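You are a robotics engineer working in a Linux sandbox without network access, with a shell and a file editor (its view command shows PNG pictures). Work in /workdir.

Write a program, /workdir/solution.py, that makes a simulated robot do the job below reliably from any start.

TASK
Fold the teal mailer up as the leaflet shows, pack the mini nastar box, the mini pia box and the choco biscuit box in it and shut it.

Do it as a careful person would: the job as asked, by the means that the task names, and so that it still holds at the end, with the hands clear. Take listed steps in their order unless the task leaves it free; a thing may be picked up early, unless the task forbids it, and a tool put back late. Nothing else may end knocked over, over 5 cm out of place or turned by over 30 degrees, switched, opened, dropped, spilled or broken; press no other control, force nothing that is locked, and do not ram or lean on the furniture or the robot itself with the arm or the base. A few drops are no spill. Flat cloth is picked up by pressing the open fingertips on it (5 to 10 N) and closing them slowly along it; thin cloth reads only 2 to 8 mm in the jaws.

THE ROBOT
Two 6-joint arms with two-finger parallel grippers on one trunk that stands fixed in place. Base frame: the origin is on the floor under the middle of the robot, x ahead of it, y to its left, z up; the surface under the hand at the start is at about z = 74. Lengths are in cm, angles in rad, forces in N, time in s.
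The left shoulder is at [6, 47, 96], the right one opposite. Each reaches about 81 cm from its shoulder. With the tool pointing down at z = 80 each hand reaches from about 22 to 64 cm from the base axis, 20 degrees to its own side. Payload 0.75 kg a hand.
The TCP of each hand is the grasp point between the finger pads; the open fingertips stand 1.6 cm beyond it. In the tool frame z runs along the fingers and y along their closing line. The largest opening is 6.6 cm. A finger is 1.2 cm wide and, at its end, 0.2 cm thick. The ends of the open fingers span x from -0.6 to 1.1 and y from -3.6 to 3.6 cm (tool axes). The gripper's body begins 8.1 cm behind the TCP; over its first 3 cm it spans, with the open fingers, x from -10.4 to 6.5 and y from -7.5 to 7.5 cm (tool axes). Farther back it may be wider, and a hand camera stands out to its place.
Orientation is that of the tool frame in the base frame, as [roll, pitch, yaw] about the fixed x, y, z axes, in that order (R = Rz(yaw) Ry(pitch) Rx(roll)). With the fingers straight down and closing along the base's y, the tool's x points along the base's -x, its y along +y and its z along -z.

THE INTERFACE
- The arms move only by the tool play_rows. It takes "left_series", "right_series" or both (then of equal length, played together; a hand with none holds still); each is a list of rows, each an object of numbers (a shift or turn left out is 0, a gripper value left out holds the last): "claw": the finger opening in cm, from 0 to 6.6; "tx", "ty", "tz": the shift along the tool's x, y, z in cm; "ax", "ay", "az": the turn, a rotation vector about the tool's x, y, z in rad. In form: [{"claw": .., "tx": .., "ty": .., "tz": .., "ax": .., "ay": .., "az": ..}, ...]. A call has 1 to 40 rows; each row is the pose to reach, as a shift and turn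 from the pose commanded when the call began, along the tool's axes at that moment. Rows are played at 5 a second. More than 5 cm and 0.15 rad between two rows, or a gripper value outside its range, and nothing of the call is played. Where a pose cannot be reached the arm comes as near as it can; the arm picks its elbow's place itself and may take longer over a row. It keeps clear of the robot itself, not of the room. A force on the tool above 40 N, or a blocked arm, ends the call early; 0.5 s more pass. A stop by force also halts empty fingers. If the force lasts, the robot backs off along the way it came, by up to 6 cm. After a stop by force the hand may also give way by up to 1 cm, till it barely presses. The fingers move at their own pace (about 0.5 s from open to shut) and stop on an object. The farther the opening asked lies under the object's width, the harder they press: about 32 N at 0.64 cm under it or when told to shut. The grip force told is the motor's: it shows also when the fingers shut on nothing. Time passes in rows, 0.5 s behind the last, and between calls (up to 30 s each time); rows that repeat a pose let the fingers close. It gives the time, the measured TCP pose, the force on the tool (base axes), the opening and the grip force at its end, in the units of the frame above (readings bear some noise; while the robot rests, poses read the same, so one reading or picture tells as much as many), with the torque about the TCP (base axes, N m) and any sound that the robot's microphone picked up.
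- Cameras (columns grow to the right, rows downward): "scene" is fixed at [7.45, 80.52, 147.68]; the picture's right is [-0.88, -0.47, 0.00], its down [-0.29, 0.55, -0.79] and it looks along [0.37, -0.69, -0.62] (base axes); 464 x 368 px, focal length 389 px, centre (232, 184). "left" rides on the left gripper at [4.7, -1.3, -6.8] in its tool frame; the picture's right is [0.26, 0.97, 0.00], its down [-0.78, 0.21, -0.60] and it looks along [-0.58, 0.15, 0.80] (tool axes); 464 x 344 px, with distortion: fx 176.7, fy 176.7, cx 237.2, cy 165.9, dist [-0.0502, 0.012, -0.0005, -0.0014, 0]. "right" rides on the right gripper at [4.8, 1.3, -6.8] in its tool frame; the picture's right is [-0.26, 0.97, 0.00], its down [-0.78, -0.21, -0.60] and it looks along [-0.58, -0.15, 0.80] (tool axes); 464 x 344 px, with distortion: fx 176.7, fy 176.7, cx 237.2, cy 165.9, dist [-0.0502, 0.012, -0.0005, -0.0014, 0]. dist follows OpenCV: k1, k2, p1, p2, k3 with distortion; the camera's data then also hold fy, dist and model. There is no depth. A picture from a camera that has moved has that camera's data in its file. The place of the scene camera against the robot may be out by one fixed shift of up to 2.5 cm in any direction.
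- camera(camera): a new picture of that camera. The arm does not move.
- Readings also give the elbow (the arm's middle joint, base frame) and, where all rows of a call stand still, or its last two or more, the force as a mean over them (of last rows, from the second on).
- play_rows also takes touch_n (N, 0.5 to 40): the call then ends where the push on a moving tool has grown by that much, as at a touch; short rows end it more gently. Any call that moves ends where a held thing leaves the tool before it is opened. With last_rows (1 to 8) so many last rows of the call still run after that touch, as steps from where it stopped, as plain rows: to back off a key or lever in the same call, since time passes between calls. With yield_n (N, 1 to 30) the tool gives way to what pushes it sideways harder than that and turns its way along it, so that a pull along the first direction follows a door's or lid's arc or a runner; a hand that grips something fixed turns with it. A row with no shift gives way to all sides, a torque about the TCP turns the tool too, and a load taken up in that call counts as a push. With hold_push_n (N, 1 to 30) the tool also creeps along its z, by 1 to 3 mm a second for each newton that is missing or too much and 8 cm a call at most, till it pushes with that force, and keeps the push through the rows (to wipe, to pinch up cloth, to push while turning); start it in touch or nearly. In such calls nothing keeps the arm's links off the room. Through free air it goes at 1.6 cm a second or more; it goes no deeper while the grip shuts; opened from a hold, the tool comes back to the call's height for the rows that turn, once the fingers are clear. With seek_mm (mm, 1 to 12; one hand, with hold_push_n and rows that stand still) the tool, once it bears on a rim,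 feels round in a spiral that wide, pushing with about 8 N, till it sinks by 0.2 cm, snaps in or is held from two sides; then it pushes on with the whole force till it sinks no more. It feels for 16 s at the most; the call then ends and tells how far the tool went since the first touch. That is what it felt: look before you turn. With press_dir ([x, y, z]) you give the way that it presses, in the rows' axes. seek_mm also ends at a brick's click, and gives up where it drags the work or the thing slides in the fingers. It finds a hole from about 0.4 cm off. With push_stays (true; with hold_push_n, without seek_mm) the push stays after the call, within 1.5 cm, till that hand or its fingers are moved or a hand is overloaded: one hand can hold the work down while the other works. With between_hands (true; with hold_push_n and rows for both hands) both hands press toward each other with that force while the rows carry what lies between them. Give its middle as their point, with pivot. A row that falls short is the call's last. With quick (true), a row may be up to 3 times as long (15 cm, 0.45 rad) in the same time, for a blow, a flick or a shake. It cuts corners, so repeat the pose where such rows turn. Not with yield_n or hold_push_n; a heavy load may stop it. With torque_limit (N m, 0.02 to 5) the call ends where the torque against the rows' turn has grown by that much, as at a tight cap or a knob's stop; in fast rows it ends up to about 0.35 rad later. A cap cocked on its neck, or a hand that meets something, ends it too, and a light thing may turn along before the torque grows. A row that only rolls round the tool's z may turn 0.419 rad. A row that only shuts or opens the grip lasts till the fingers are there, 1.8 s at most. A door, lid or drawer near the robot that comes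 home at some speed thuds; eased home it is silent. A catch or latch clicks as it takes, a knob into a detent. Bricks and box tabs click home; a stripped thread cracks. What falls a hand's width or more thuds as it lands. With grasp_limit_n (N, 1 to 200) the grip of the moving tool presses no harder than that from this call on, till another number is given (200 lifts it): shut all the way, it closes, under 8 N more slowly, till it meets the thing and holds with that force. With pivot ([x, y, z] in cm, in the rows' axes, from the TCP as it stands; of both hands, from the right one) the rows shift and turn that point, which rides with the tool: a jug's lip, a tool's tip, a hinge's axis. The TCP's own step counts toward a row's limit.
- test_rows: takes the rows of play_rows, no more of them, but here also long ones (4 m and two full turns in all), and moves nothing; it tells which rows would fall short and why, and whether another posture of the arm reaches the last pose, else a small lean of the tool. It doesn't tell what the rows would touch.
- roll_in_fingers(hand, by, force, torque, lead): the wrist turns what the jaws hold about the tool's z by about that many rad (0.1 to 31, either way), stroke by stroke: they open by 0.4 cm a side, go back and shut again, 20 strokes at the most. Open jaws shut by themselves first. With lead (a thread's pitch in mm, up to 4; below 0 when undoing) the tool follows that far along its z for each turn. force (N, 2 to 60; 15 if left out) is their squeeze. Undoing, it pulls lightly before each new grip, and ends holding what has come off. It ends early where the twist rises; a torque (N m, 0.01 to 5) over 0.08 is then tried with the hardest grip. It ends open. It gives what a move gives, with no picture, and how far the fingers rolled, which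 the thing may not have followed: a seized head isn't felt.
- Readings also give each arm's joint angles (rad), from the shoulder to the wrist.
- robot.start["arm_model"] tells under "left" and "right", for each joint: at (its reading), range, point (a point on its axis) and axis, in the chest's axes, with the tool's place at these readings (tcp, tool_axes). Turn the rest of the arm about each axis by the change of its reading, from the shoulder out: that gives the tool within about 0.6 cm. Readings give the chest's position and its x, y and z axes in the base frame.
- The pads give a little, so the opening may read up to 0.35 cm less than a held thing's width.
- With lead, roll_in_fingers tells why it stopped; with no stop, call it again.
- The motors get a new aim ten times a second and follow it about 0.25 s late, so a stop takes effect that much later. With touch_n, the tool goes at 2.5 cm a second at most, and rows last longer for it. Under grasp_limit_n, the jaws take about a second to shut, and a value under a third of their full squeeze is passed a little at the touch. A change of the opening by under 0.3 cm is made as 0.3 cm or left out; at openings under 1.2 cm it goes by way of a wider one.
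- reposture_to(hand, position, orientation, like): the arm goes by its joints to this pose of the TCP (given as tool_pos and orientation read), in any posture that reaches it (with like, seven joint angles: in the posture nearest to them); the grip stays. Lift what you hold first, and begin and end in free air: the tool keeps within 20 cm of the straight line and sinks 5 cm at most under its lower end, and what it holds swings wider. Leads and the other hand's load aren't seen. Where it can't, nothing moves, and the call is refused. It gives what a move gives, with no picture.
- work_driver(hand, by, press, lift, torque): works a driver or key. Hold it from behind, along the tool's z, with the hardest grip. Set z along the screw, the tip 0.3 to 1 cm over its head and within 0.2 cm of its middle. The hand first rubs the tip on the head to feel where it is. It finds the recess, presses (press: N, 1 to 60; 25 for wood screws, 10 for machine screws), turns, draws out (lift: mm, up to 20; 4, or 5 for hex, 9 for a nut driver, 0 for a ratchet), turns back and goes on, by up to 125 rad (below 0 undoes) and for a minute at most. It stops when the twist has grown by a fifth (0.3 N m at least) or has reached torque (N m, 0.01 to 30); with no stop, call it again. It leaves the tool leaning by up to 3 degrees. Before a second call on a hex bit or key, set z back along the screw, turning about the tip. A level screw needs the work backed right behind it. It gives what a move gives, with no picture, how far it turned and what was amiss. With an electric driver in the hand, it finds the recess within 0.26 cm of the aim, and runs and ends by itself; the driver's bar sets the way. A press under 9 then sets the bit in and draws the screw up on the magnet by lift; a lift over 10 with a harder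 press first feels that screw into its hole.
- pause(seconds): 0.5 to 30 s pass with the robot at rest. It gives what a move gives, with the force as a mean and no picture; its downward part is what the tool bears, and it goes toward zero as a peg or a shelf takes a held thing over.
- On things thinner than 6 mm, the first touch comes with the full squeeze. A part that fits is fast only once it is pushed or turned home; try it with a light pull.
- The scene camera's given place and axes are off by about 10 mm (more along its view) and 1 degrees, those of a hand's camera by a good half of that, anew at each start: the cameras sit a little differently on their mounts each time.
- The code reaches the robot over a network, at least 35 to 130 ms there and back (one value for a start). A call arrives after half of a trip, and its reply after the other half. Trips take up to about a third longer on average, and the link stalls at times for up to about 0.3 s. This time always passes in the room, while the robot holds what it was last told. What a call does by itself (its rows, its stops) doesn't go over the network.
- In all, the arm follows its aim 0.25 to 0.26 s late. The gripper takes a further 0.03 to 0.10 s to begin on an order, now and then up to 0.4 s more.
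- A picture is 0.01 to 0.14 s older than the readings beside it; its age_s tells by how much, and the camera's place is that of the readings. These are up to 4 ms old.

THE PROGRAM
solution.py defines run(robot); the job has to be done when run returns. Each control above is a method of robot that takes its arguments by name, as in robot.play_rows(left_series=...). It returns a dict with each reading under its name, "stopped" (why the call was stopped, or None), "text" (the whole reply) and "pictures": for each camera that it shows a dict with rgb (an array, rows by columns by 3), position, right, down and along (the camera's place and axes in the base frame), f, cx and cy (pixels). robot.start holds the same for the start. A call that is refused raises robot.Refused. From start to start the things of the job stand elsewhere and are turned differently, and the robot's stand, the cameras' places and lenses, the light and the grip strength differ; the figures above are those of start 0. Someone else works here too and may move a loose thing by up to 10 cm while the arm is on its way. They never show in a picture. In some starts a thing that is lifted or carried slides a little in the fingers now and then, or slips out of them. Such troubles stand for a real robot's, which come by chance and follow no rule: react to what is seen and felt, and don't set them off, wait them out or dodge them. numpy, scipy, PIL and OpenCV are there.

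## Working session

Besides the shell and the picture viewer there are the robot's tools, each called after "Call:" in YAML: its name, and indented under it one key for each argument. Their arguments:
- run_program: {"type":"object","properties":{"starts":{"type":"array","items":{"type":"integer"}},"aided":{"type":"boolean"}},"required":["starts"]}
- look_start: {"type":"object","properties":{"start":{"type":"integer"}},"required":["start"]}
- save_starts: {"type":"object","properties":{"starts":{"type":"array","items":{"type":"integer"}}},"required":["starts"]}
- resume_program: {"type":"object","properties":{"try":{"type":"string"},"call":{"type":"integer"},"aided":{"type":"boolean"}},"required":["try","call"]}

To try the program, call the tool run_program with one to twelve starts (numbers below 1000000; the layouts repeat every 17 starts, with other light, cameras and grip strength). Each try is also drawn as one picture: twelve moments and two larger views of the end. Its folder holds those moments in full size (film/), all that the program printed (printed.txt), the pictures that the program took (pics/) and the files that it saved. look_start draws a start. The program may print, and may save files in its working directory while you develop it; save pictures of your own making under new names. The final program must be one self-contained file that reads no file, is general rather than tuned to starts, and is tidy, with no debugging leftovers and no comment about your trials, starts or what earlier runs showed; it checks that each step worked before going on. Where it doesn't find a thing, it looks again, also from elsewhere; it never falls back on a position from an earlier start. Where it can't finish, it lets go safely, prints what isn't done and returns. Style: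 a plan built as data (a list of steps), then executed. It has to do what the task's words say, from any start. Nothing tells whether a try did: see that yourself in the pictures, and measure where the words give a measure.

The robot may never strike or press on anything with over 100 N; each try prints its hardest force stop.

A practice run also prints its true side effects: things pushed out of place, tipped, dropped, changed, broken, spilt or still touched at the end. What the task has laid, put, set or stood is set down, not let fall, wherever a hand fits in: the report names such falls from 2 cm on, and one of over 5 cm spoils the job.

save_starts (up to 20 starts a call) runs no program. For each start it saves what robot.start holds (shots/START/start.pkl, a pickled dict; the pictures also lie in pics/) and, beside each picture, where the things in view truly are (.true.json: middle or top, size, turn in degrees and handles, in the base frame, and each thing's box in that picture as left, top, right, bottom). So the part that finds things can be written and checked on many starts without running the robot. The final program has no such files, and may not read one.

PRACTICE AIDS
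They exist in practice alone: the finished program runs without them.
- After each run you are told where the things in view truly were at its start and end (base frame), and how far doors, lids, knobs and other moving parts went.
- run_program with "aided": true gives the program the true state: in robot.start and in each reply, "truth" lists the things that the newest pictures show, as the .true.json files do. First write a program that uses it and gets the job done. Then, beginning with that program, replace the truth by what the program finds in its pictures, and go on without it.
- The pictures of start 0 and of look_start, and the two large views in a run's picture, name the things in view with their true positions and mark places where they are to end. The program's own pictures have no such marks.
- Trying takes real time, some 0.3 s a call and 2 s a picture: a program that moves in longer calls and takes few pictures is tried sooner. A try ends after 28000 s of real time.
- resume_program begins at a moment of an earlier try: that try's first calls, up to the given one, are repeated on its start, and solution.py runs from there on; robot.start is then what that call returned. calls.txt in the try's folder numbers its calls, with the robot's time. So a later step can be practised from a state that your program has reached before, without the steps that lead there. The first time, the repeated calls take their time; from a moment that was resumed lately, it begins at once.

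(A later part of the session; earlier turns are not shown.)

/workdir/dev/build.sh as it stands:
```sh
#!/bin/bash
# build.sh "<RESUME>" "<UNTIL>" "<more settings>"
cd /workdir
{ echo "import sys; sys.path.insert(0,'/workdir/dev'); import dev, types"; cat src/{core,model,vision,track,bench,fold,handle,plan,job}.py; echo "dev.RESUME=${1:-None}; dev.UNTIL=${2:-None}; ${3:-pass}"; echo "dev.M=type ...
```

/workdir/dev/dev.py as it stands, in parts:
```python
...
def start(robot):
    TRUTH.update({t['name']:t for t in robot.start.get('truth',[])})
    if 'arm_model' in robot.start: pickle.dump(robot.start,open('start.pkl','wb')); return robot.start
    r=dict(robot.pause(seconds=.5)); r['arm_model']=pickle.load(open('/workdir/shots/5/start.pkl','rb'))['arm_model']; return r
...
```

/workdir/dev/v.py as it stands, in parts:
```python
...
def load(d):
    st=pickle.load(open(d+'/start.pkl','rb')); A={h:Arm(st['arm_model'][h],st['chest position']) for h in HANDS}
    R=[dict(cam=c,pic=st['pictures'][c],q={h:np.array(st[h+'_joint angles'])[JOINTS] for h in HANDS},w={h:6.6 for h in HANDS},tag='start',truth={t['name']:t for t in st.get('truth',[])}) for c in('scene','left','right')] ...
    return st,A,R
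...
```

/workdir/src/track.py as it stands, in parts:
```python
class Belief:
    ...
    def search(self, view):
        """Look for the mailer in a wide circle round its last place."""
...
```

```bash
cd /workdir && python3 - <<'E'
import glob,pickle,re,sys
sys.path.insert(0,'dev')
seen={}
for r in sorted(glob.glob('runs/*/rec.pkl')):
    s=int(re.search(r'start(\d+)',r)[1])
    if s%17 in seen: continue
    try: R=pickle.load(open(r,'rb'))
    except Exception as e: continue
    for x in R:
        for n,t in (x.get('truth') or {}).items():
            if 'mailer' not in n and 'box' not in n: seen.setdefault(s%17,{})[n]=t
for k,v in sorted(seen.items()): print(k,{n:{a:b for a,b in t.items() if a not in('name','box')} for n,t in v.items()})
E
cat dev/v.py | head -60
```

```text
import sys,pickle,glob,os,time,numpy as np
os.chdir('/workdir'); sys.path[:0]=['/workdir','/workdir/dev']; import dev,shape
exec(''.join(open(f'src/{n}.py').read() for n in ('core','model','vision','track','bench')))
import types; dev.M=types.SimpleNamespace(**globals())
def arms(s):
    st=pickle.load(open(f'shots/{s}/start.pkl','rb')); A={h:Arm(st['arm_model'][h],st['chest position']) for h in HANDS}
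    return st,A
def recs(*ns):
    out=[]
    for n in ns:
        for i,r in enumerate(pickle.load(open(glob.glob(f'runs/{n:03d}_*')[0]+'/rec.pkl','rb'))): r['id']=f'{n}.{i}'; out.append(r)
    return out
def truebox(r):
    dev.TRUTH.update(r['truth']); p=dev.true_pose(r['truth'])
    if p is None: return None
    b=Mailer(*p); b.angles.update(r['box'][1]); b.angles.update(dev.true_angles(r['truth'])); return b
def overlay(pic,view,box,sc=2,reach=3,text=''):
    im=cv2.resize(pic['rgb'],None,fx=sc,fy=sc,interpolation=cv2.INTER_CUBIC)[...,::-1].copy()
    idx,P,px,n,thin=view.expected_edges(Shape(box))
    if len(idx):
        e=view.find_edges(px,n,thin,np.full(len(idx),reach))
        for (x,y),t,k in zip(px,thin,e): cv2.circle(im,(int((x+.5)*sc),int((y+.5)*sc)),1,(0,0,255) if np.isnan(k) else (0,255,255) if t else (255,0,0),-1)
    cv2.putText(im,text,(4,16),0,.55,(0,0,0),3); cv2.putText(im,text,(4,16),0,.55,(255,255,255),1); return im
def sheet(ims,cols,name='m.png',scale=1):
    h=max(i.shape[0] for i in ims); w=max(i.shape[1] for i in ims); S=np.zeros((h*-(-len(ims)//cols),w*cols,3),np.uint8)
    for k,i in enumerate(ims): S[k//cols*h:k//cols*h+i.shape[0],k%cols*w:k%cols*w+i.shape[1]]=i
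    cv2.imwrite(name,cv2.resize(S,None,fx=scale,fy=scale,interpolation=cv2.INTER_AREA))
def load(d):
    st=pickle.load(open(d+'/start.pkl','rb')); A={h:Arm(st['arm_model'][h],st['chest position']) for h in HANDS}
    R=[dict(cam=c,pic=st['pictures'][c],q={h:np.array(st[h+'_joint angles'])[JOINTS] for h in HANDS},w={h:6.6 for h in HANDS},tag='start',truth={t['name']:t for t in st.get('truth',[])}) for c in('scene','left','right')]+pickle.load(open(d+'/rec.pkl','rb'))
    return st,A,R
def mkview(r,A):
    h=r['cam']
    if h=='scene': return View(r['pic'])
    A[h].q=r['q'][h]; return View(r['pic'],h,A[h])
def calibrated(d):
    st,A,R=load(d); R=[r for r in R if r['tag'] in('start','first','survey','last')]; V=[mkview(r,A) for r in R]
    _,x,y,yaw=best_place(sum(v.top_down(v.card,TABLE) for v in V[:3]),BLANK,range(-180,180,4),32)
    B=Belief(A,Mailer(x,y,yaw))
    for v in V:
        x,P,share=B.fit(v)
        if P is not None and share>.3: B.adopt(x); B.P=P
    for v in V: B.place(v)
    T={}
    for r in R: T.update(r['truth'])
    return A,B,V,T
def from_start(s):
    st,A=arms(s); V=[]
    for c in('scene','left','right'): V.append(mkview(dict(cam=c,pic=st['pictures'][c],q={h:np.array(st[h+'_joint angles'])[JOINTS] for h in HANDS}),A))
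    _,x,y,yaw=best_place(sum(v.top_down(v.card,TABLE) for v in V[:3]),BLANK,range(-180,180,4),32); B=Belief(A,Mailer(x,y,yaw))
    for v in V:
        x,P,share=B.fit(v)
        if P is not None and share>.3: B.adopt(x); B.P=P
    for v in V: B.place(v)
    return A,B,V
def mapim(N,V,z,sc=1.5):
    ok=[v.top_down(~N.sort(v)['robot'],z) for v in V]; rgb=np.dstack([sum(v.top_down(v.rgb[...,c],z)*k for v,k in zip(V,ok))/np.maximum(sum(ok),.01) for c in (2,1,0)])
    rgb[N.blocked]=rgb[N.blocked]*.6+[0,0,100]; rgb[(MAP_X%10==0)|(MAP_Y%10==0)]*=.75; rgb[(MAP_X==50)|(MAP_Y==0)]=255; return rgb
def up(rgb,sc=1.5): return cv2.resize(np.uint8(rgb.clip(0,255))[::-1,::-1],None,fx=sc,fy=sc)Traceback (most recent call last):
  File "<stdin>", line 10, in <module>
AttributeError: 'tuple' object has no attribute 'get'
```

```bash
cd /workdir && python3 - <<'E'
import glob,pickle,re,sys
sys.path.insert(0,'dev')
seen={}
for r in sorted(glob.glob('runs/*/rec.pkl')):
    s=int(re.search(r'start(\d+)',r)[1])
    if s%17 in seen: continue
    try: R=pickle.load(open(r,'rb'))
    except Exception as e: continue
    for x in R:
        if not isinstance(x,dict): continue
        for n,t in (x.get('truth') or {}).items():
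            if 'mailer' not in n and 'box' not in n: seen.setdefault(s%17,{})[n]=t
for k,v in sorted(seen.items()): print(k,{n:{a:b for a,b in t.items() if a not in('name','box')} for n,t in v.items()})
E
grep -h "workplace" runs/0[45]*/log.txt /dev/null | cut -c1-45 | sort | uniq -c; for f in runs/04[6-9]*/log.txt runs/050*/log.txt; do echo $f $(grep workplace $f | cut -c1-40); done
```

```text
0 {'leaflet': {'centre': [72.3, 35.6, 87.3], 'size': [42.0, 19.3, 26.5], 'yaw': -96.0, 'tilt': 0, 'foot_top_z': [74.0, 100.5]}}
1 {'leaflet': {'centre': [74.3, 18.6, 87.3], 'size': [42.0, 19.3, 26.5], 'yaw': -97.0, 'tilt': 0, 'foot_top_z': [74.0, 100.5]}}
2 {'leaflet': {'centre': [60.9, 44.9, 87.3], 'size': [42.0, 19.3, 26.5], 'yaw': -85.0, 'tilt': 0, 'foot_top_z': [74.0, 100.5]}}
4 {'leaflet': {'centre': [70.9, 20.9, 87.3], 'size': [42.0, 19.3, 26.5], 'yaw': -79.0, 'tilt': 0, 'foot_top_z': [74.0, 100.5]}}
5 {'leaflet': {'centre': [65.6, 43.9, 87.3], 'size': [42.0, 19.3, 26.5], 'yaw': -92.0, 'tilt': 0, 'foot_top_z': [74.0, 100.5]}}
7 {'leaflet': {'centre': [65.7, 28.6, 87.3], 'size': [42.0, 19.3, 26.5], 'yaw': -93.0, 'tilt': 0, 'foot_top_z': [74.0, 100.5]}}
8 {'leaflet': {'centre': [71.8, 29.7, 87.3], 'size': [42.0, 19.3, 26.5], 'yaw': -97.0, 'tilt': 0, 'foot_top_z': [74.0, 100.5]}}
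11 {'leaflet': {'centre': [67.7, 20.2, 87.3], 'size': [42.0, 19.3, 26.5], 'yaw': -88.0, 'tilt': 0, 'foot_top_z': [74.0, 100.5]}}
12 {'leaflet': {'centre': [68.1, 34.2, 87.3], 'size': [42.0, 19.3, 26.5], 'yaw': -71.0, 'tilt': 0, 'foot_top_z': [74.0, 100.5]}}
      5    workplace [  37.3   -6.  -100. ] {'mini na
     11    workplace [ 37.3  -1.  -90. ] {'mini nasta
runs/046_start0/log.txt
runs/046_start1/log.txt
runs/046_start11/log.txt
runs/046_start4/log.txt
runs/046_start7/log.txt
runs/046_start8/log.txt
runs/047_start0/log.txt workplace [ 37.3 -1. -90. ] {'mini
runs/047_start11/log.txt workplace [ 37.3 -6. -100. ] {'mi
runs/047_start5/log.txt workplace [ 37.3 -1. -90. ] {'mini
runs/047_start8/log.txt workplace [ 37.3 -1. -90. ] {'mini
runs/048_start0/log.txt workplace [ 37.3 -1. -90. ] {'mini
runs/048_start11/log.txt workplace [ 37.3 -6. -100. ] {'mi
runs/048_start5/log.txt workplace [ 37.3 -1. -90. ] {'mini
runs/048_start8/log.txt workplace [ 37.3 -1. -90. ] {'mini
runs/049_start0/log.txt workplace [ 37.3 -1. -90. ] {'mini
runs/049_start11/log.txt workplace [ 37.3 -6. -100. ] {'mi
runs/049_start12/log.txt workplace [ 37.3 -1. -90. ] {'mini
runs/049_start8/log.txt workplace [ 37.3 -1. -90. ] {'mini
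runs/050_start17/log.txt workplace [ 37.3 -1. -90. ] {'mini
runs/050_start19/log.txt workplace [ 37.3 -6. -100. ] {'mi
runs/050_start28/log.txt workplace [ 37.3 -6. -100. ] {'mi
runs/050_start29/log.txt workplace [ 37.3 -1. -90. ] {'mini
```

```bash
cd /workdir && dev/build.sh None "'find the things'" "dev.PEEK=False"; echo ok
```

```text
ok
```

Call:
run_program:
  starts: [3,6,9,10,13,14,15,16]
  aided: true

```text
start 3: the program ran to its end; ended at 97 s after 42 calls; force stops 0; side effects: none; picture: runs/055_start3/film.png
truly, at the start (base frame, cm): teal mailer middle [32.1, -5.2, 74.1], turned -88.0 degrees; mini nastar box middle [43.9, 25.4, 74.8], turned 151.0 degrees; teal mailer inside top [32.4, -5.2, 74.3], turned -88.0 degrees; mini pia box middle [30.7, -37.6, 74.8], turned -93.0 degrees; choco biscuit box middle [44.2, -24.3, 74.8], turned -71.0 degrees; teal mailer right inner wall middle [32.9, -25.6, 74.1], turned to 0.0 degrees (shut 90.0, open 0.0); teal mailer right wall top middle [32.8, -21.7, 74.1], turned to 0.0 degrees (shut 90.0, open 0.0); teal mailer right back ear middle [40.9, -15.5, 74.1], turned to 0.0 degrees (shut 90.0, open 0.0); teal mailer right outer wall middle [32.6, -17.7, 74.1], turned to -0.0 degrees (shut 90.0, open 0.0); teal mailer right lid wing middle [49.3, -14.8, 74.1], turned to 0.0 degrees (shut 90.0, open 0.0); teal mailer left outer wall middle [31.5, 7.3, 74.1], turned to -0.0 degrees (shut 90.0, open 0.0); teal mailer left front ear middle [23.2, 5.1, 74.1], turned to -0.0 degrees (shut 90.0, open 0.0); teal mailer left wall top middle [31.3, 11.3, 74.1], turned to 0.0 degrees (shut 90.0, open 0.0); teal mailer left inner wall middle [31.2, 15.1, 74.1], turned to 0.0 degrees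 (shut 90.0, open 0.0); teal mailer left back ear middle [40.0, 5.8, 74.1], turned to 0.0 degrees (shut 90.0, open 0.0); teal mailer front wall middle [23.5, -5.6, 74.1], turned to -0.0 degrees (shut 90.0, open 0.0)
truly, at the end (base frame, cm): teal mailer middle [32.1, -5.2, 74.1], turned -88.0 degrees; mini nastar box middle [43.9, 25.4, 74.8], turned 151.0 degrees; teal mailer inside top [32.4, -5.2, 74.3], turned -88.0 degrees; mini pia box middle [30.7, -37.6, 74.8], turned -93.0 degrees; choco biscuit box middle [44.2, -24.3, 74.8], turned -71.0 degrees; teal mailer right inner wall middle [32.9, -25.6, 74.1], turned to 0.0 degrees (shut 90.0, open 0.0); teal mailer right wall top middle [32.8, -21.7, 74.1], turned to 0.0 degrees (shut 90.0, open 0.0); teal mailer right outer wall middle [32.6, -17.7, 74.1], turned to -0.0 degrees (shut 90.0, open 0.0); teal mailer left inner wall middle [31.2, 15.1, 74.1], turned to 0.0 degrees (shut 90.0, open 0.0); teal mailer right front ear middle [24.1, -16.2, 74.1], turned to -0.0 degrees (shut 90.0, open 0.0); teal mailer right back ear middle [40.9, -15.5, 74.1], turned to 0.0 degrees (shut 90.0, open 0.0); teal mailer left wall top middle [31.3, 11.3, 74.1], turned to 0.0 degrees (shut 90.0, open 0.0); teal mailer right lid wing middle [49.3, -14.8, 74.1], turned to 0.0 degrees (shut 90.0, open 0.0); teal mailer left outer wall middle [31.5, 7.3, 74.1], turned to -0.0 degrees (shut 90.0, open 0.0); teal mailer left back ear middle [40.0, 5.8, 74.1], turned to 0.0 degrees (shut 90.0, open 0.0); teal mailer front wall middle [23.5, -5.6, 74.1], turned to -0.0 degrees (shut 90.0, open 0.0)
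truly, parts that move: teal mailer right inner wall turns from 90 (shut) to 0 (open) degrees: 0 at the start, 0 to 0 on the way, 0 at the end; teal mailer right wall top turns from 90 (shut) to 0 (open) degrees: 0 at the start, 0 to 0 on the way, 0 at the end; teal mailer right back ear turns from 90 (shut) to 0 (open) degrees: 0 at the start, 0 to 0 on the way, 0 at the end; teal mailer right outer wall turns from 90 (shut) to 0 (open) degrees: -0 at the start, -0 to -0 on the way, -0 at the end; teal mailer right lid wing turns from 90 (shut) to 0 (open) degrees: 0 at the start, 0 to 0 on the way, 0 at the end; teal mailer left outer wall turns from 90 (shut) to 0 (open) degrees: -0 at the start, -0 to -0 on the way, -0 at the end; teal mailer left front ear turns from 90 (shut) to 0 (open) degrees: -0 at the start, -0 to -0 on the way, -0 at the end; teal mailer left wall top turns from 90 (shut) to 0 (open) degrees: 0 at the start, 0 to 0 on the way, 0 at the end
The mailer is folded, packed and shut.

start 6: the program ran to its end; ended at 96 s after 42 calls; force stops 0; side effects: none; picture: runs/055_start6/film.png
truly, at the start (base frame, cm): teal mailer middle [25.8, 6.9, 74.1], turned -75.0 degrees; mini nastar box middle [35.3, 44.5, 74.8], turned 25.0 degrees; teal mailer inside top [26.2, 7.0, 74.3], turned -75.0 degrees; mini pia box middle [29.1, -31.8, 74.8], turned -100.0 degrees; choco biscuit box middle [44.5, -21.4, 74.8], turned 137.0 degrees; teal mailer right inner wall middle [31.0, -12.8, 74.1], turned to 0.0 degrees (shut 90.0, open 0.0); teal mailer right wall top middle [30.0, -9.1, 74.1], turned to 0.0 degrees (shut 90.0, open 0.0); teal mailer right outer wall middle [29.0, -5.2, 74.1], turned to -0.0 degrees (shut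 90.0, open 0.0); teal mailer right back ear middle [36.6, -1.3, 74.1], turned to 0.0 degrees (shut 90.0, open 0.0); teal mailer back wall middle [34.1, 9.0, 74.1], turned to -0.0 degrees (shut 90.0, open 0.0); teal mailer left back ear middle [31.2, 19.3, 74.1], turned to 0.0 degrees (shut 90.0, open 0.0); teal mailer right front ear middle [20.4, -5.6, 74.1], turned to -0.0 degrees (shut 90.0, open 0.0); teal mailer lid middle [42.2, 11.2, 74.1], turned to -0.0 degrees (shut 90.0, open 0.0); teal mailer left lid wing middle [39.4, 21.2, 74.1], turned to 0.0 degrees (shut 90.0, open 0.0); teal mailer left outer wall middle [22.6, 19.0, 74.1], turned to -0.0 degrees (shut 90.0, open 0.0); teal mailer right lid wing middle [44.7, 1.1, 74.1], turned to 0.0 degrees (shut 90.0, open 0.0)
truly, at the end (base frame, cm): teal mailer middle [25.8, 6.9, 74.1], turned -75.0 degrees; mini nastar box middle [35.3, 44.5, 74.8], turned 25.0 degrees; teal mailer inside top [26.2, 7.0, 74.3], turned -75.0 degrees; mini pia box middle [29.1, -31.8, 74.8], turned -100.0 degrees; choco biscuit box middle [44.5, -21.4, 74.8], turned 137.0 degrees; teal mailer left inner wall middle [20.6, 26.6, 74.1], turned to 0.0 degrees (shut 90.0, open 0.0); teal mailer left lid wing middle [39.4, 21.2, 74.1], turned to 0.0 degrees (shut 90.0, open 0.0); teal mailer left back ear middle [31.2, 19.3, 74.1], turned to 0.0 degrees (shut 90.0, open 0.0); teal mailer left wall top middle [21.6, 22.8, 74.1], turned to 0.0 degrees (shut 90.0, open 0.0); teal mailer left outer wall middle [22.6, 19.0, 74.1], turned to -0.0 degrees (shut 90.0, open 0.0); teal mailer right inner wall middle [31.0, -12.8, 74.1], turned to 0.0 degrees (shut 90.0, open 0.0); teal mailer lid middle [42.2, 11.2, 74.1], turned to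 -0.0 degrees (shut 90.0, open 0.0); leaflet middle [65.3, 39.6, 87.3], turned -81.0 degrees; teal mailer back wall middle [34.1, 9.0, 74.1], turned to -0.0 degrees (shut 90.0, open 0.0); teal mailer right wall top middle [30.0, -9.1, 74.1], turned to 0.0 degrees (shut 90.0, open 0.0); teal mailer tuck flap middle [49.9, 13.2, 74.1], turned to -0.0 degrees (shut 90.0, open 0.0)
truly, parts that move: teal mailer right inner wall turns from 90 (shut) to 0 (open) degrees: 0 at the start, 0 to 0 on the way, 0 at the end; teal mailer right wall top turns from 90 (shut) to 0 (open) degrees: 0 at the start, 0 to 0 on the way, 0 at the end; teal mailer right outer wall turns from 90 (shut) to 0 (open) degrees: -0 at the start, -0 to -0 on the way, -0 at the end; teal mailer right back ear turns from 90 (shut) to 0 (open) degrees: 0 at the start, 0 to 0 on the way, 0 at the end; teal mailer back wall turns from 90 (shut) to 0 (open) degrees: -0 at the start, -0 to -0 on the way, -0 at the end; teal mailer left back ear turns from 90 (shut) to 0 (open) degrees: 0 at the start, 0 to 0 on the way, 0 at the end; teal mailer right front ear turns from 90 (shut) to 0 (open) degrees: -0 at the start, -0 to -0 on the way, -0 at the end; teal mailer lid turns from 90 (shut) to 0 (open) degrees: -0 at the start, -0 to -0 on the way, -0 at the end
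The mailer is folded, packed and shut.

start 9: the program ran to its end; ended at 98 s after 42 calls; force stops 0; side effects: none; picture: runs/055_start9/film.png
truly, at the start (base frame, cm): teal mailer middle [29.7, 7.7, 74.1], turned -119.0 degrees; mini nastar box middle [31.2, 35.2, 74.8], turned 50.0 degrees; teal mailer inside top [30.0, 7.6, 74.3], turned -119.0 degrees; mini pia box middle [54.7, -19.8, 74.8], turned -30.0 degrees; choco biscuit box middle [29.5, -32.3, 74.8], turned -44.0 degrees; teal mailer right back ear middle [31.9, -5.6, 74.1], turned to 0.0 degrees (shut 90.0, open 0.0); teal mailer right lid wing middle [39.4, -9.4, 74.1], turned to 0.0 degrees (shut 90.0, open 0.0); teal mailer right wall top middle [21.7, -6.7, 74.1], turned to 0.0 degrees (shut 90.0, open 0.0); teal mailer right inner wall middle [19.9, -10.1, 74.1], turned to 0.0 degrees (shut 90.0, open 0.0); teal mailer right outer wall middle [23.7, -3.2, 74.1], turned to -0.0 degrees (shut 90.0, open 0.0); teal mailer front wall middle [22.2, 11.9, 74.1], turned to -0.0 degrees (shut 90.0, open 0.0); teal mailer back wall middle [37.2, 3.6, 74.1], turned to -0.0 degrees (shut 90.0, open 0.0); teal mailer lid middle [44.5, -0.4, 74.1], turned to -0.0 degrees (shut 90.0, open 0.0); teal mailer left front ear middle [27.5, 21.1, 74.1], turned to -0.0 degrees (shut 90.0, open 0.0); teal mailer left outer wall middle [35.7, 18.7, 74.1], turned to -0.0 degrees (shut 90.0, open 0.0); teal mailer tuck flap middle [51.6, -4.3, 74.1], turned to -0.0 degrees (shut 90.0, open 0.0)
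truly, at the end (base frame, cm): teal mailer middle [29.7, 7.7, 74.1], turned -119.0 degrees; mini nastar box middle [31.2, 35.2, 74.8], turned 50.0 degrees; teal mailer inside top [30.0, 7.6, 74.3], turned -119.0 degrees; mini pia box middle [54.7, -19.8, 74.8], turned -30.0 degrees; choco biscuit box middle [29.5, -32.3, 74.8], turned -44.0 degrees; teal mailer left inner wall middle [39.5, 25.6, 74.1], turned to 0.0 degrees (shut 90.0, open 0.0); teal mailer left wall top middle [37.6, 22.2, 74.1], turned to 0.0 degrees (shut 90.0, open 0.0); teal mailer left front ear middle [27.5, 21.1, 74.1], turned to -0.0 degrees (shut 90.0, open 0.0); teal mailer left outer wall middle [35.7, 18.7, 74.1], turned to -0.0 degrees (shut 90.0, open 0.0); teal mailer left back ear middle [42.2, 13.0, 74.1], turned to 0.0 degrees (shut 90.0, open 0.0); teal mailer front wall middle [22.2, 11.9, 74.1], turned to -0.0 degrees (shut 90.0, open 0.0); teal mailer right lid wing middle [39.4, -9.4, 74.1], turned to 0.0 degrees (shut 90.0, open 0.0); teal mailer right inner wall middle [19.9, -10.1, 74.1], turned to 0.0 degrees (shut 90.0, open 0.0); teal mailer right back ear middle [31.9, -5.6, 74.1], turned to 0.0 degrees (shut 90.0, open 0.0); teal mailer right wall top middle [21.7, -6.7, 74.1], turned to 0.0 degrees (shut 90.0, open 0.0); teal mailer left lid wing middle [49.4, 8.7, 74.1], turned to 0.0 degrees (shut 90.0, open 0.0)
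truly, parts that move: teal mailer right back ear turns from 90 (shut) to 0 (open) degrees: 0 at the start, 0 to 0 on the way, 0 at the end; teal mailer right lid wing turns from 90 (shut) to 0 (open) degrees: 0 at the start, 0 to 0 on the way, 0 at the end; teal mailer right wall top turns from 90 (shut) to 0 (open) degrees: 0 at the start, 0 to 0 on the way, 0 at the end; teal mailer right inner wall turns from 90 (shut) to 0 (open) degrees: 0 at the start, 0 to 0 on the way, 0 at the end; teal mailer right outer wall turns from 90 (shut) to 0 (open) degrees: -0 at the start, -0 to -0 on the way, -0 at the end; teal mailer front wall turns from 90 (shut) to 0 (open) degrees: -0 at the start, -0 to -0 on the way, -0 at the end; teal mailer back wall turns from 90 (shut) to 0 (open) degrees: -0 at the start, -0 to -0 on the way, -0 at the end; teal mailer lid turns from 90 (shut) to 0 (open) degrees: -0 at the start, -0 to -0 on the way, -0 at the end
The mailer is folded, packed and shut.

start 10: the program ran to its end; ended at 96 s after 42 calls; force stops 0; side effects: none; picture: runs/055_start10/film.png
truly, at the start (base frame, cm): teal mailer middle [40.1, -15.9, 74.1], turned -116.0 degrees; mini nastar box middle [29.1, 17.3, 74.8], turned -6.0 degrees; teal mailer inside top [40.5, -16.1, 74.3], turned -116.0 degrees; mini pia box middle [31.8, -48.4, 74.8], turned -160.0 degrees; choco biscuit box middle [44.0, -36.9, 74.8], turned -17.0 degrees; teal mailer left front ear middle [37.2, -2.7, 74.1], turned to -0.0 degrees (shut 90.0, open 0.0); teal mailer front wall middle [32.5, -12.2, 74.1], turned to 0.0 degrees (shut 90.0, open 0.0); teal mailer right inner wall middle [31.3, -34.3, 74.1], turned to -0.0 degrees (shut 90.0, open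 0.0); teal mailer right wall top middle [33.0, -30.8, 74.1], turned to -0.0 degrees (shut 90.0, open 0.0); teal mailer left outer wall middle [45.6, -4.6, 74.1], turned to 0.0 degrees (shut 90.0, open 0.0); teal mailer right back ear middle [43.1, -29.1, 74.1], turned to 0.0 degrees (shut 90.0, open 0.0); teal mailer right outer wall middle [34.7, -27.2, 74.1], turned to 0.0 degrees (shut 90.0, open 0.0); teal mailer left wall top middle [47.3, -1.1, 74.1], turned to -0.0 degrees (shut 90.0, open 0.0); teal mailer left inner wall middle [49.0, 2.5, 74.1], turned to -0.0 degrees (shut 90.0, open 0.0); teal mailer right front ear middle [27.9, -21.9, 74.1], turned to -0.0 degrees (shut 90.0, open 0.0); teal mailer right lid wing middle [50.8, -32.5, 74.1], turned to 0.0 degrees (shut 90.0, open 0.0)
truly, at the end (base frame, cm): teal mailer middle [40.1, -15.9, 74.1], turned -116.0 degrees; mini nastar box middle [29.1, 17.3, 74.8], turned -6.0 degrees; teal mailer inside top [40.5, -16.1, 74.3], turned -116.0 degrees; mini pia box middle [31.8, -48.4, 74.8], turned -160.0 degrees; choco biscuit box middle [44.0, -36.9, 74.8], turned -17.0 degrees; teal mailer right inner wall middle [31.3, -34.3, 74.1], turned to -0.0 degrees (shut 90.0, open 0.0); teal mailer right wall top middle [33.0, -30.8, 74.1], turned to -0.0 degrees (shut 90.0, open 0.0); teal mailer right outer wall middle [34.7, -27.2, 74.1], turned to 0.0 degrees (shut 90.0, open 0.0); teal mailer right back ear middle [43.1, -29.1, 74.1], turned to 0.0 degrees (shut 90.0, open 0.0); teal mailer right front ear middle [27.9, -21.9, 74.1], turned to -0.0 degrees (shut 90.0, open 0.0); teal mailer right lid wing middle [50.8, -32.5, 74.1], turned to 0.0 degrees (shut 90.0, open 0.0); teal mailer back wall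 middle [47.9, -19.6, 74.1], turned to -0.0 degrees (shut 90.0, open 0.0); teal mailer front wall middle [32.5, -12.2, 74.1], turned to 0.0 degrees (shut 90.0, open 0.0); teal mailer lid middle [55.4, -23.3, 74.1], turned to -0.0 degrees (shut 90.0, open 0.0); teal mailer tuck flap middle [62.6, -26.7, 74.1], turned to -0.0 degrees (shut 90.0, open 0.0); teal mailer left back ear middle [52.3, -9.9, 74.1], turned to 0.0 degrees (shut 90.0, open 0.0)
truly, parts that move: teal mailer left front ear turns from 90 (shut) to 0 (open) degrees: -0 at the start, -0 to -0 on the way, -0 at the end; teal mailer front wall turns from 90 (shut) to 0 (open) degrees: 0 at the start, 0 to 0 on the way, 0 at the end; teal mailer right inner wall turns from 90 (shut) to 0 (open) degrees: -0 at the start, -0 to -0 on the way, -0 at the end; teal mailer right wall top turns from 90 (shut) to 0 (open) degrees: -0 at the start, -0 to -0 on the way, -0 at the end; teal mailer left outer wall turns from 90 (shut) to 0 (open) degrees: 0 at the start, 0 to 0 on the way, 0 at the end; teal mailer right back ear turns from 90 (shut) to 0 (open) degrees: 0 at the start, 0 to 0 on the way, 0 at the end; teal mailer right outer wall turns from 90 (shut) to 0 (open) degrees: 0 at the start, 0 to 0 on the way, 0 at the end; teal mailer left wall top turns from 90 (shut) to 0 (open) degrees: -0 at the start, -0 to -0 on the way, -0 at the end
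The mailer is folded, packed and shut.

start 13: the program ran to its end; ended at 99 s after 42 calls; force stops 0; side effects: none; picture: runs/055_start13/film.png
truly, at the start (base frame, cm): teal mailer middle [26.4, -14.9, 74.1], turned -100.0 degrees; mini nastar box middle [35.5, 30.3, 74.8], turned 95.0 degrees; teal mailer inside top [26.8, -15.0, 74.3], turned -100.0 degrees; mini pia box middle [32.7, -45.2, 74.8], turned -31.0 degrees; choco biscuit box middle [45.5, -32.1, 74.8], turned -122.0 degrees; teal mailer left outer wall middle [28.5, -2.6, 74.1], turned to -0.0 degrees (shut 90.0, open 0.0); teal mailer left wall top middle [29.2, 1.4, 74.1], turned to 0.0 degrees (shut 90.0, open 0.0); teal mailer left inner wall middle [29.9, 5.2, 74.1], turned to 0.0 degrees (shut 90.0, open 0.0); teal mailer left back ear middle [36.5, -5.8, 74.1], turned to 0.0 degrees (shut 90.0, open 0.0); teal mailer left front ear middle [19.9, -2.9, 74.1], turned to -0.0 degrees (shut 90.0, open 0.0); teal mailer back wall middle [34.8, -16.4, 74.1], turned to -0.0 degrees (shut 90.0, open 0.0); teal mailer front wall middle [18.0, -13.4, 74.1], turned to -0.0 degrees (shut 90.0, open 0.0); teal mailer left lid wing middle [44.7, -7.6, 74.1], turned to 0.0 degrees (shut 90.0, open 0.0); teal mailer lid middle [43.1, -17.8, 74.1], turned to -0.0 degrees (shut 90.0, open 0.0); teal mailer right inner wall middle [22.9, -35.0, 74.1], turned to 0.0 degrees (shut 90.0, open 0.0); teal mailer right back ear middle [32.8, -26.8, 74.1], turned to 0.0 degrees (shut 90.0, open 0.0)
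truly, at the end (base frame, cm): teal mailer middle [26.4, -14.9, 74.1], turned -100.0 degrees; mini nastar box middle [35.5, 30.3, 74.8], turned 95.0 degrees; teal mailer inside top [26.8, -15.0, 74.3], turned -100.0 degrees; mini pia box middle [32.7, -45.2, 74.8], turned -31.0 degrees; choco biscuit box middle [45.5, -32.1, 74.8], turned -122.0 degrees; teal mailer right back ear middle [32.8, -26.8, 74.1], turned to 0.0 degrees (shut 90.0, open 0.0); teal mailer right inner wall middle [22.9, -35.0, 74.1], turned to 0.0 degrees (shut 90.0, open 0.0); teal mailer right wall top middle [23.5, -31.1, 74.1], turned to 0.0 degrees (shut 90.0, open 0.0); teal mailer right lid wing middle [41.2, -28.0, 74.1], turned to 0.0 degrees (shut 90.0, open 0.0); teal mailer right outer wall middle [24.2, -27.2, 74.1], turned to -0.0 degrees (shut 90.0, open 0.0); teal mailer back wall middle [34.8, -16.4, 74.1], turned to -0.0 degrees (shut 90.0, open 0.0); teal mailer right front ear middle [16.3, -23.9, 74.1], turned to -0.0 degrees (shut 90.0, open 0.0); teal mailer lid middle [43.1, -17.8, 74.1], turned to -0.0 degrees (shut 90.0, open 0.0); leaflet middle [61.1, 29.6, 87.3], turned -81.0 degrees; teal mailer tuck flap middle [51.0, -19.2, 74.1], turned to -0.0 degrees (shut 90.0, open 0.0); teal mailer front wall middle [18.0, -13.4, 74.1], turned to -0.0 degrees (shut 90.0, open 0.0)
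truly, parts that move: teal mailer left outer wall turns from 90 (shut) to 0 (open) degrees: -0 at the start, -0 to -0 on the way, -0 at the end; teal mailer left wall top turns from 90 (shut) to 0 (open) degrees: 0 at the start, 0 to 0 on the way, 0 at the end; teal mailer left inner wall turns from 90 (shut) to 0 (open) degrees: 0 at the start, 0 to 0 on the way, 0 at the end; teal mailer left back ear turns from 90 (shut) to 0 (open) degrees: 0 at the start, 0 to 0 on the way, 0 at the end; teal mailer left front ear turns from 90 (shut) to 0 (open) degrees: -0 at the start, -0 to -0 on the way, -0 at the end; teal mailer back wall turns from 90 (shut) to 0 (open) degrees: -0 at the start, -0 to -0 on the way, -0 at the end; teal mailer front wall turns from 90 (shut) to 0 (open) degrees: -0 at the start, -0 to -0 on the way, -0 at the end; teal mailer left lid wing turns from 90 (shut) to 0 (open) degrees: 0 at the start, 0 to 0 on the way, 0 at the end
The mailer is folded, packed and shut.

start 14: the program ran to its end; ended at 100 s after 42 calls; force stops 0; side effects: none; picture: runs/055_start14/film.png
truly, at the start (base frame, cm): teal mailer middle [35.8, 3.4, 74.1], turned -121.0 degrees; mini nastar box middle [49.5, 37.0, 74.8], turned -66.0 degrees; teal mailer inside top [36.1, 3.2, 74.3], turned -121.0 degrees; mini pia box middle [38.3, -29.1, 74.8], turned 3.0 degrees; choco biscuit box middle [62.2, -21.7, 74.8], turned 173.0 degrees; teal mailer left front ear middle [34.1, 16.9, 74.1], turned to -0.0 degrees (shut 90.0, open 0.0); teal mailer front wall middle [28.5, 7.8, 74.1], turned to -0.0 degrees (shut 90.0, open 0.0); teal mailer left outer wall middle [42.2, 14.1, 74.1], turned to -0.0 degrees (shut 90.0, open 0.0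); teal mailer left wall top middle [44.3, 17.5, 74.1], turned to 0.0 degrees (shut 90.0, open 0.0); teal mailer right lid wing middle [44.8, -14.1, 74.1], turned to 0.0 degrees (shut 90.0, open 0.0); teal mailer right back ear middle [37.5, -10.0, 74.1], turned to 0.0 degrees (shut 90.0, open 0.0); teal mailer right inner wall middle [25.3, -14.1, 74.1], turned to 0.0 degrees (shut 90.0, open 0.0); teal mailer left inner wall middle [46.3, 20.9, 74.1], turned to 0.0 degrees (shut 90.0, open 0.0); teal mailer right wall top middle [27.3, -10.7, 74.1], turned to 0.0 degrees (shut 90.0, open 0.0); teal mailer left back ear middle [48.5, 8.2, 74.1], turned to 0.0 degrees (shut 90.0, open 0.0); teal mailer right outer wall middle [29.3, -7.3, 74.1], turned to -0.0 degrees (shut 90.0, open 0.0)
truly, at the end (base frame, cm): teal mailer middle [35.8, 3.4, 74.1], turned -121.0 degrees; mini nastar box middle [49.5, 37.0, 74.8], turned -66.0 degrees; teal mailer inside top [36.1, 3.2, 74.3], turned -121.0 degrees; mini pia box middle [38.3, -29.1, 74.8], turned 3.0 degrees; choco biscuit box middle [62.2, -21.7, 74.8], turned 173.0 degrees; teal mailer left front ear middle [34.1, 16.9, 74.1], turned to -0.0 degrees (shut 90.0, open 0.0); teal mailer left inner wall middle [46.3, 20.9, 74.1], turned to 0.0 degrees (shut 90.0, open 0.0); teal mailer left wall top middle [44.3, 17.5, 74.1], turned to 0.0 degrees (shut 90.0, open 0.0); teal mailer right inner wall middle [25.3, -14.1, 74.1], turned to 0.0 degrees (shut 90.0, open 0.0); teal mailer left outer wall middle [42.2, 14.1, 74.1], turned to -0.0 degrees (shut 90.0, open 0.0); teal mailer right lid wing middle [44.8, -14.1, 74.1], turned to 0.0 degrees (shut 90.0, open 0.0); teal mailer right wall top middle [27.3, -10.7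, 74.1], turned to 0.0 degrees (shut 90.0, open 0.0); teal mailer right back ear middle [37.5, -10.0, 74.1], turned to 0.0 degrees (shut 90.0, open 0.0); teal mailer front wall middle [28.5, 7.8, 74.1], turned to -0.0 degrees (shut 90.0, open 0.0); teal mailer right outer wall middle [29.3, -7.3, 74.1], turned to -0.0 degrees (shut 90.0, open 0.0); teal mailer left back ear middle [48.5, 8.2, 74.1], turned to 0.0 degrees (shut 90.0, open 0.0)
truly, parts that move: teal mailer left front ear turns from 90 (shut) to 0 (open) degrees: -0 at the start, -0 to -0 on the way, -0 at the end; teal mailer front wall turns from 90 (shut) to 0 (open) degrees: -0 at the start, -0 to -0 on the way, -0 at the end; teal mailer left outer wall turns from 90 (shut) to 0 (open) degrees: -0 at the start, -0 to -0 on the way, -0 at the end; teal mailer left wall top turns from 90 (shut) to 0 (open) degrees: 0 at the start, 0 to 0 on the way, 0 at the end; teal mailer right lid wing turns from 90 (shut) to 0 (open) degrees: 0 at the start, 0 to 0 on the way, 0 at the end; teal mailer right back ear turns from 90 (shut) to 0 (open) degrees: 0 at the start, 0 to 0 on the way, 0 at the end; teal mailer right inner wall turns from 90 (shut) to 0 (open) degrees: 0 at the start, 0 to 0 on the way, 0 at the end; teal mailer left inner wall turns from 90 (shut) to 0 (open) degrees: 0 at the start, 0 to 0 on the way, 0 at the end
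The mailer is folded, packed and shut.

start 15: the program ran to its end; ended at 97 s after 42 calls; force stops 0; side effects: none; picture: runs/055_start15/film.png
truly, at the start (base frame, cm): teal mailer middle [31.6, 2.1, 74.1], turned -100.0 degrees; mini nastar box middle [40.4, 35.1, 74.8], turned -99.0 degrees; teal mailer inside top [32.0, 2.0, 74.3], turned -100.0 degrees; mini pia box middle [44.7, -36.5, 74.8], turned -2.0 degrees; choco biscuit box middle [40.9, -23.2, 74.8], turned 68.0 degrees; teal mailer left outer wall middle [33.9, 14.4, 74.1], turned to -0.0 degrees (shut 90.0, open 0.0); teal mailer left back ear middle [41.8, 11.1, 74.1], turned to 0.0 degrees (shut 90.0, open 0.0); teal mailer left wall top middle [34.6, 18.3, 74.1], turned to 0.0 degrees (shut 90.0, open 0.0); teal mailer left front ear middle [25.3, 14.0, 74.1], turned to -0.0 degrees (shut 90.0, open 0.0); teal mailer back wall middle [40.1, 0.6, 74.1], turned to -0.0 degrees (shut 90.0, open 0.0); teal mailer front wall middle [23.3, 3.6, 74.1], turned to -0.0 degrees (shut 90.0, open 0.0); teal mailer left inner wall middle [35.2, 22.1, 74.1], turned to 0.0 degrees (shut 90.0, open 0.0); teal mailer left lid wing middle [50.0, 9.3, 74.1], turned to 0.0 degrees (shut 90.0, open 0.0); teal mailer lid middle [48.3, -0.9, 74.1], turned to -0.0 degrees (shut 90.0, open 0.0); teal mailer right back ear middle [38.0, -9.9, 74.1], turned to 0.0 degrees (shut 90.0, open 0.0); teal mailer right outer wall middle [29.4, -10.2, 74.1], turned to -0.0 degrees (shut 90.0, open 0.0)
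truly, at the end (base frame, cm): teal mailer middle [31.6, 2.1, 74.1], turned -100.0 degrees; mini nastar box middle [40.4, 35.1, 74.8], turned -99.0 degrees; teal mailer inside top [32.0, 2.0, 74.3], turned -100.0 degrees; mini pia box middle [44.7, -36.5, 74.8], turned -2.0 degrees; choco biscuit box middle [40.9, -23.2, 74.8], turned 68.0 degrees; teal mailer left inner wall middle [35.2, 22.1, 74.1], turned to 0.0 degrees (shut 90.0, open 0.0); teal mailer left wall top middle [34.6, 18.3, 74.1], turned to 0.0 degrees (shut 90.0, open 0.0); teal mailer right inner wall middle [28.0, -18.0, 74.1], turned to 0.0 degrees (shut 90.0, open 0.0); teal mailer left outer wall middle [33.9, 14.4, 74.1], turned to -0.0 degrees (shut 90.0, open 0.0); teal mailer right wall top middle [28.7, -14.2, 74.1], turned to 0.0 degrees (shut 90.0, open 0.0); teal mailer left front ear middle [25.3, 14.0, 74.1], turned to -0.0 degrees (shut 90.0, open 0.0); teal mailer left back ear middle [41.8, 11.1, 74.1], turned to 0.0 degrees (shut 90.0, open 0.0); teal mailer right outer wall middle [29.4, -10.2, 74.1], turned to -0.0 degrees (shut 90.0, open 0.0); teal mailer right back ear middle [38.0, -9.9, 74.1], turned to 0.0 degrees (shut 90.0, open 0.0); teal mailer right lid wing middle [46.4, -11.1, 74.1], turned to 0.0 degrees (shut 90.0, open 0.0); teal mailer right front ear middle [21.5, -6.9, 74.1], turned to -0.0 degrees (shut 90.0, open 0.0)
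truly, parts that move: teal mailer left outer wall turns from 90 (shut) to 0 (open) degrees: -0 at the start, -0 to -0 on the way, -0 at the end; teal mailer left back ear turns from 90 (shut) to 0 (open) degrees: 0 at the start, 0 to 0 on the way, 0 at the end; teal mailer left wall top turns from 90 (shut) to 0 (open) degrees: 0 at the start, 0 to 0 on the way, 0 at the end; teal mailer left front ear turns from 90 (shut) to 0 (open) degrees: -0 at the start, -0 to -0 on the way, -0 at the end; teal mailer back wall turns from 90 (shut) to 0 (open) degrees: -0 at the start, -0 to -0 on the way, -0 at the end; teal mailer front wall turns from 90 (shut) to 0 (open) degrees: -0 at the start, -0 to -0 on the way, -0 at the end; teal mailer left inner wall turns from 90 (shut) to 0 (open) degrees: 0 at the start, 0 to 0 on the way, 0 at the end; teal mailer left lid wing turns from 90 (shut) to 0 (open) degrees: 0 at the start, 0 to 0 on the way, 0 at the end
The mailer is folded, packed and shut.

start 16: the program ran to its end; ended at 97 s after 42 calls; force stops 0; side effects: none; picture: runs/055_start16/film.png
truly, at the start (base frame, cm): teal mailer middle [35.6, 1.4, 74.1], turned -67.0 degrees; mini nastar box middle [38.8, 32.4, 74.8], turned 78.0 degrees; teal mailer inside top [36.0, 1.5, 74.3], turned -67.0 degrees; mini pia box middle [39.6, -28.8, 74.8], turned 117.0 degrees; choco biscuit box middle [60.6, -21.9, 74.8], turned -82.0 degrees; teal mailer right inner wall middle [43.6, -17.3, 74.1], turned to 0.0 degrees (shut 90.0, open 0.0); teal mailer right wall top middle [42.1, -13.8, 74.1], turned to 0.0 degrees (shut 90.0, open 0.0); teal mailer left outer wall middle [30.7, 12.9, 74.1], turned to -0.0 degrees (shut 90.0, open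 0.0); teal mailer left back ear middle [39.1, 14.5, 74.1], turned to 0.0 degrees (shut 90.0, open 0.0); teal mailer left wall top middle [29.1, 16.5, 74.1], turned to 0.0 degrees (shut 90.0, open 0.0); teal mailer left front ear middle [23.7, 7.9, 74.1], turned to -0.0 degrees (shut 90.0, open 0.0); teal mailer right outer wall middle [40.5, -10.1, 74.1], turned to -0.0 degrees (shut 90.0, open 0.0); teal mailer back wall middle [43.5, 4.8, 74.1], turned to -0.0 degrees (shut 90.0, open 0.0); teal mailer left inner wall middle [27.6, 20.1, 74.1], turned to 0.0 degrees (shut 90.0, open 0.0); teal mailer front wall middle [27.8, -2.0, 74.1], turned to -0.0 degrees (shut 90.0, open 0.0); teal mailer right front ear middle [32.1, -11.7, 74.1], turned to -0.0 degrees (shut 90.0, open 0.0)
truly, at the end (base frame, cm): teal mailer middle [35.6, 1.4, 74.1], turned -67.0 degrees; mini nastar box middle [38.8, 32.4, 74.8], turned 78.0 degrees; teal mailer inside top [36.0, 1.5, 74.3], turned -67.0 degrees; mini pia box middle [39.6, -28.8, 74.8], turned 117.0 degrees; choco biscuit box middle [60.6, -21.9, 74.8], turned -82.0 degrees; teal mailer left inner wall middle [27.6, 20.1, 74.1], turned to 0.0 degrees (shut 90.0, open 0.0); teal mailer left wall top middle [29.1, 16.5, 74.1], turned to 0.0 degrees (shut 90.0, open 0.0); teal mailer right inner wall middle [43.6, -17.3, 74.1], turned to 0.0 degrees (shut 90.0, open 0.0); teal mailer left back ear middle [39.1, 14.5, 74.1], turned to 0.0 degrees (shut 90.0, open 0.0); teal mailer left outer wall middle [30.7, 12.9, 74.1], turned to -0.0 degrees (shut 90.0, open 0.0); teal mailer left lid wing middle [47.0, 17.5, 74.1], turned to 0.0 degrees (shut 90.0, open 0.0); teal mailer right front ear middle [32.1, -11.7, 74.1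], turned to -0.0 degrees (shut 90.0, open 0.0); teal mailer right wall top middle [42.1, -13.8, 74.1], turned to 0.0 degrees (shut 90.0, open 0.0); teal mailer right outer wall middle [40.5, -10.1, 74.1], turned to -0.0 degrees (shut 90.0, open 0.0); teal mailer left front ear middle [23.7, 7.9, 74.1], turned to -0.0 degrees (shut 90.0, open 0.0); teal mailer back wall middle [43.5, 4.8, 74.1], turned to -0.0 degrees (shut 90.0, open 0.0)
truly, parts that move: teal mailer right inner wall turns from 90 (shut) to 0 (open) degrees: 0 at the start, 0 to 0 on the way, 0 at the end; teal mailer right wall top turns from 90 (shut) to 0 (open) degrees: 0 at the start, 0 to 0 on the way, 0 at the end; teal mailer left outer wall turns from 90 (shut) to 0 (open) degrees: -0 at the start, -0 to -0 on the way, -0 at the end; teal mailer left back ear turns from 90 (shut) to 0 (open) degrees: 0 at the start, 0 to 0 on the way, 0 at the end; teal mailer left wall top turns from 90 (shut) to 0 (open) degrees: 0 at the start, 0 to 0 on the way, 0 at the end; teal mailer left front ear turns from 90 (shut) to 0 (open) degrees: -0 at the start, -0 to -0 on the way, -0 at the end; teal mailer right outer wall turns from 90 (shut) to 0 (open) degrees: -0 at the start, -0 to -0 on the way, -0 at the end; teal mailer back wall turns from 90 (shut) to 0 (open) degrees: -0 at the start, -0 to -0 on the way, -0 at the end
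The mailer is folded, packed and shut.
```

```bash
cd /workdir && cat > dev/leaf.py <<'E'
import glob,pickle,re,sys
sys.path.insert(0,'dev')
seen={}; bench={}
for r in sorted(glob.glob('runs/*/rec.pkl'),reverse=True):
    s=int(re.search(r'start(\d+)',r)[1])
    if s%17 in seen: continue
    try: R=pickle.load(open(r,'rb'))
    except Exception as e: continue
    for x in R:
        if isinstance(x,dict) and 'leaflet' in (x.get('truth') or {}): t=x['truth']['leaflet']; seen[s%17]=(*t['centre'][:2],t['yaw'])
pickle.dump(seen,open('dev/leaflets.pkl','wb'))
import numpy as np
for k,(x,y,a) in sorted(seen.items()):
    u=np.array([np.cos(np.radians(a)),np.sin(np.radians(a))]); v=np.array([-u[1],u[0]]); c=np.array([x,y])
    print(k,(x,y,a),'near corner',(c+21*u-9.65*v).round(1),'far',(c-21*u-9.65*v).round(1))
E
python3 dev/leaf.py; for f in runs/055*/log.txt; do echo $f $(grep "used\|workplace" $f | cut -c1-60); done
```

```text
0 (72.3, 35.6, -96.0) near corner [60.5 15.7] far [64.9 57.5]
1 (74.3, 18.6, -97.0) near corner [62.2 -1.1] far [67.3 40.6]
2 (60.9, 44.9, -85.0) near corner [53.1 23.1] far [49.5 65. ]
3 (71.0, 40.2, -91.0) near corner [61.  19.4] far [61.7 61.4]
4 (70.9, 20.9, -79.0) near corner [65.4 -1.6] far [57.4 39.7]
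5 (65.6, 43.9, -92.0) near corner [55.2 23.2] far [56.7 65.2]
6 (65.3, 39.6, -81.0) near corner [59.1 17.3] far [52.5 58.8]
7 (65.7, 28.6, -93.0) near corner [55.   8.1] far [57.2 50.1]
8 (71.8, 29.7, -97.0) near corner [59.7 10. ] far [64.8 51.7]
9 (76.7, 34.3, -90.0) near corner [67.  13.3] far [67.  55.3]
10 (71.0, 28.1, -85.0) near corner [63.2  6.3] far [59.6 48.2]
11 (67.7, 20.2, -88.0) near corner [58.8 -1.1] far [57.3 40.9]
12 (68.1, 34.2, -71.0) near corner [65.8 11.2] far [52.1 50.9]
13 (61.1, 29.6, -81.0) near corner [54.9  7.3] far [48.3 48.8]
16 (71.6, 42.2, -93.0) near corner [60.9 21.7] far [63.1 63.7]
runs/055_start10/log.txt used 11101111110111111111 [ 40.4 -15.39 -115.08] 73.92 workplace [ 37.3 -3. -90. ] {'mini nastar box': array([
runs/055_start13/log.txt used 11111111111111111111 [ 26.24 -14.87 -99.79] 74.18 workplace [ 37.3 -3. -90. ] {'mini nastar box': array([
runs/055_start14/log.txt used 11111111111111111111 [ 35.68 3.35 -121.14] 73.69 workplace [ 37.3 -1. -90. ] {'mini nastar box': array([
runs/055_start15/log.txt used 11111111111111111111 [ 31.65 1.75 -101.6 ] 73.62 workplace [ 37.3 -1. -90. ] {'mini nastar box': array([
runs/055_start16/log.txt used 11111111111111111111 [ 35.73 1.32 -66.89] 73.78 workplace [ 37.3 -1. -90. ] {'mini nastar box': array([
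runs/055_start3/log.txt used 11111111111111111111 [ 32.31 -5.44 -87.91] 73.39 workplace [ 37.3 -1. -90. ] {'mini nastar box': array([
runs/055_start6/log.txt used 11111111111111111111 [ 25.54 6.79 -75.12] 73.84 workplace [ 37.3 -1. -90. ] {'mini nastar box': array([
runs/055_start9/log.txt used 11111111111111111111 [ 29.95 7.9 -118.55] 73.78 workplace [ 37.3 -1. -90. ] {'mini nastar box': array([
```

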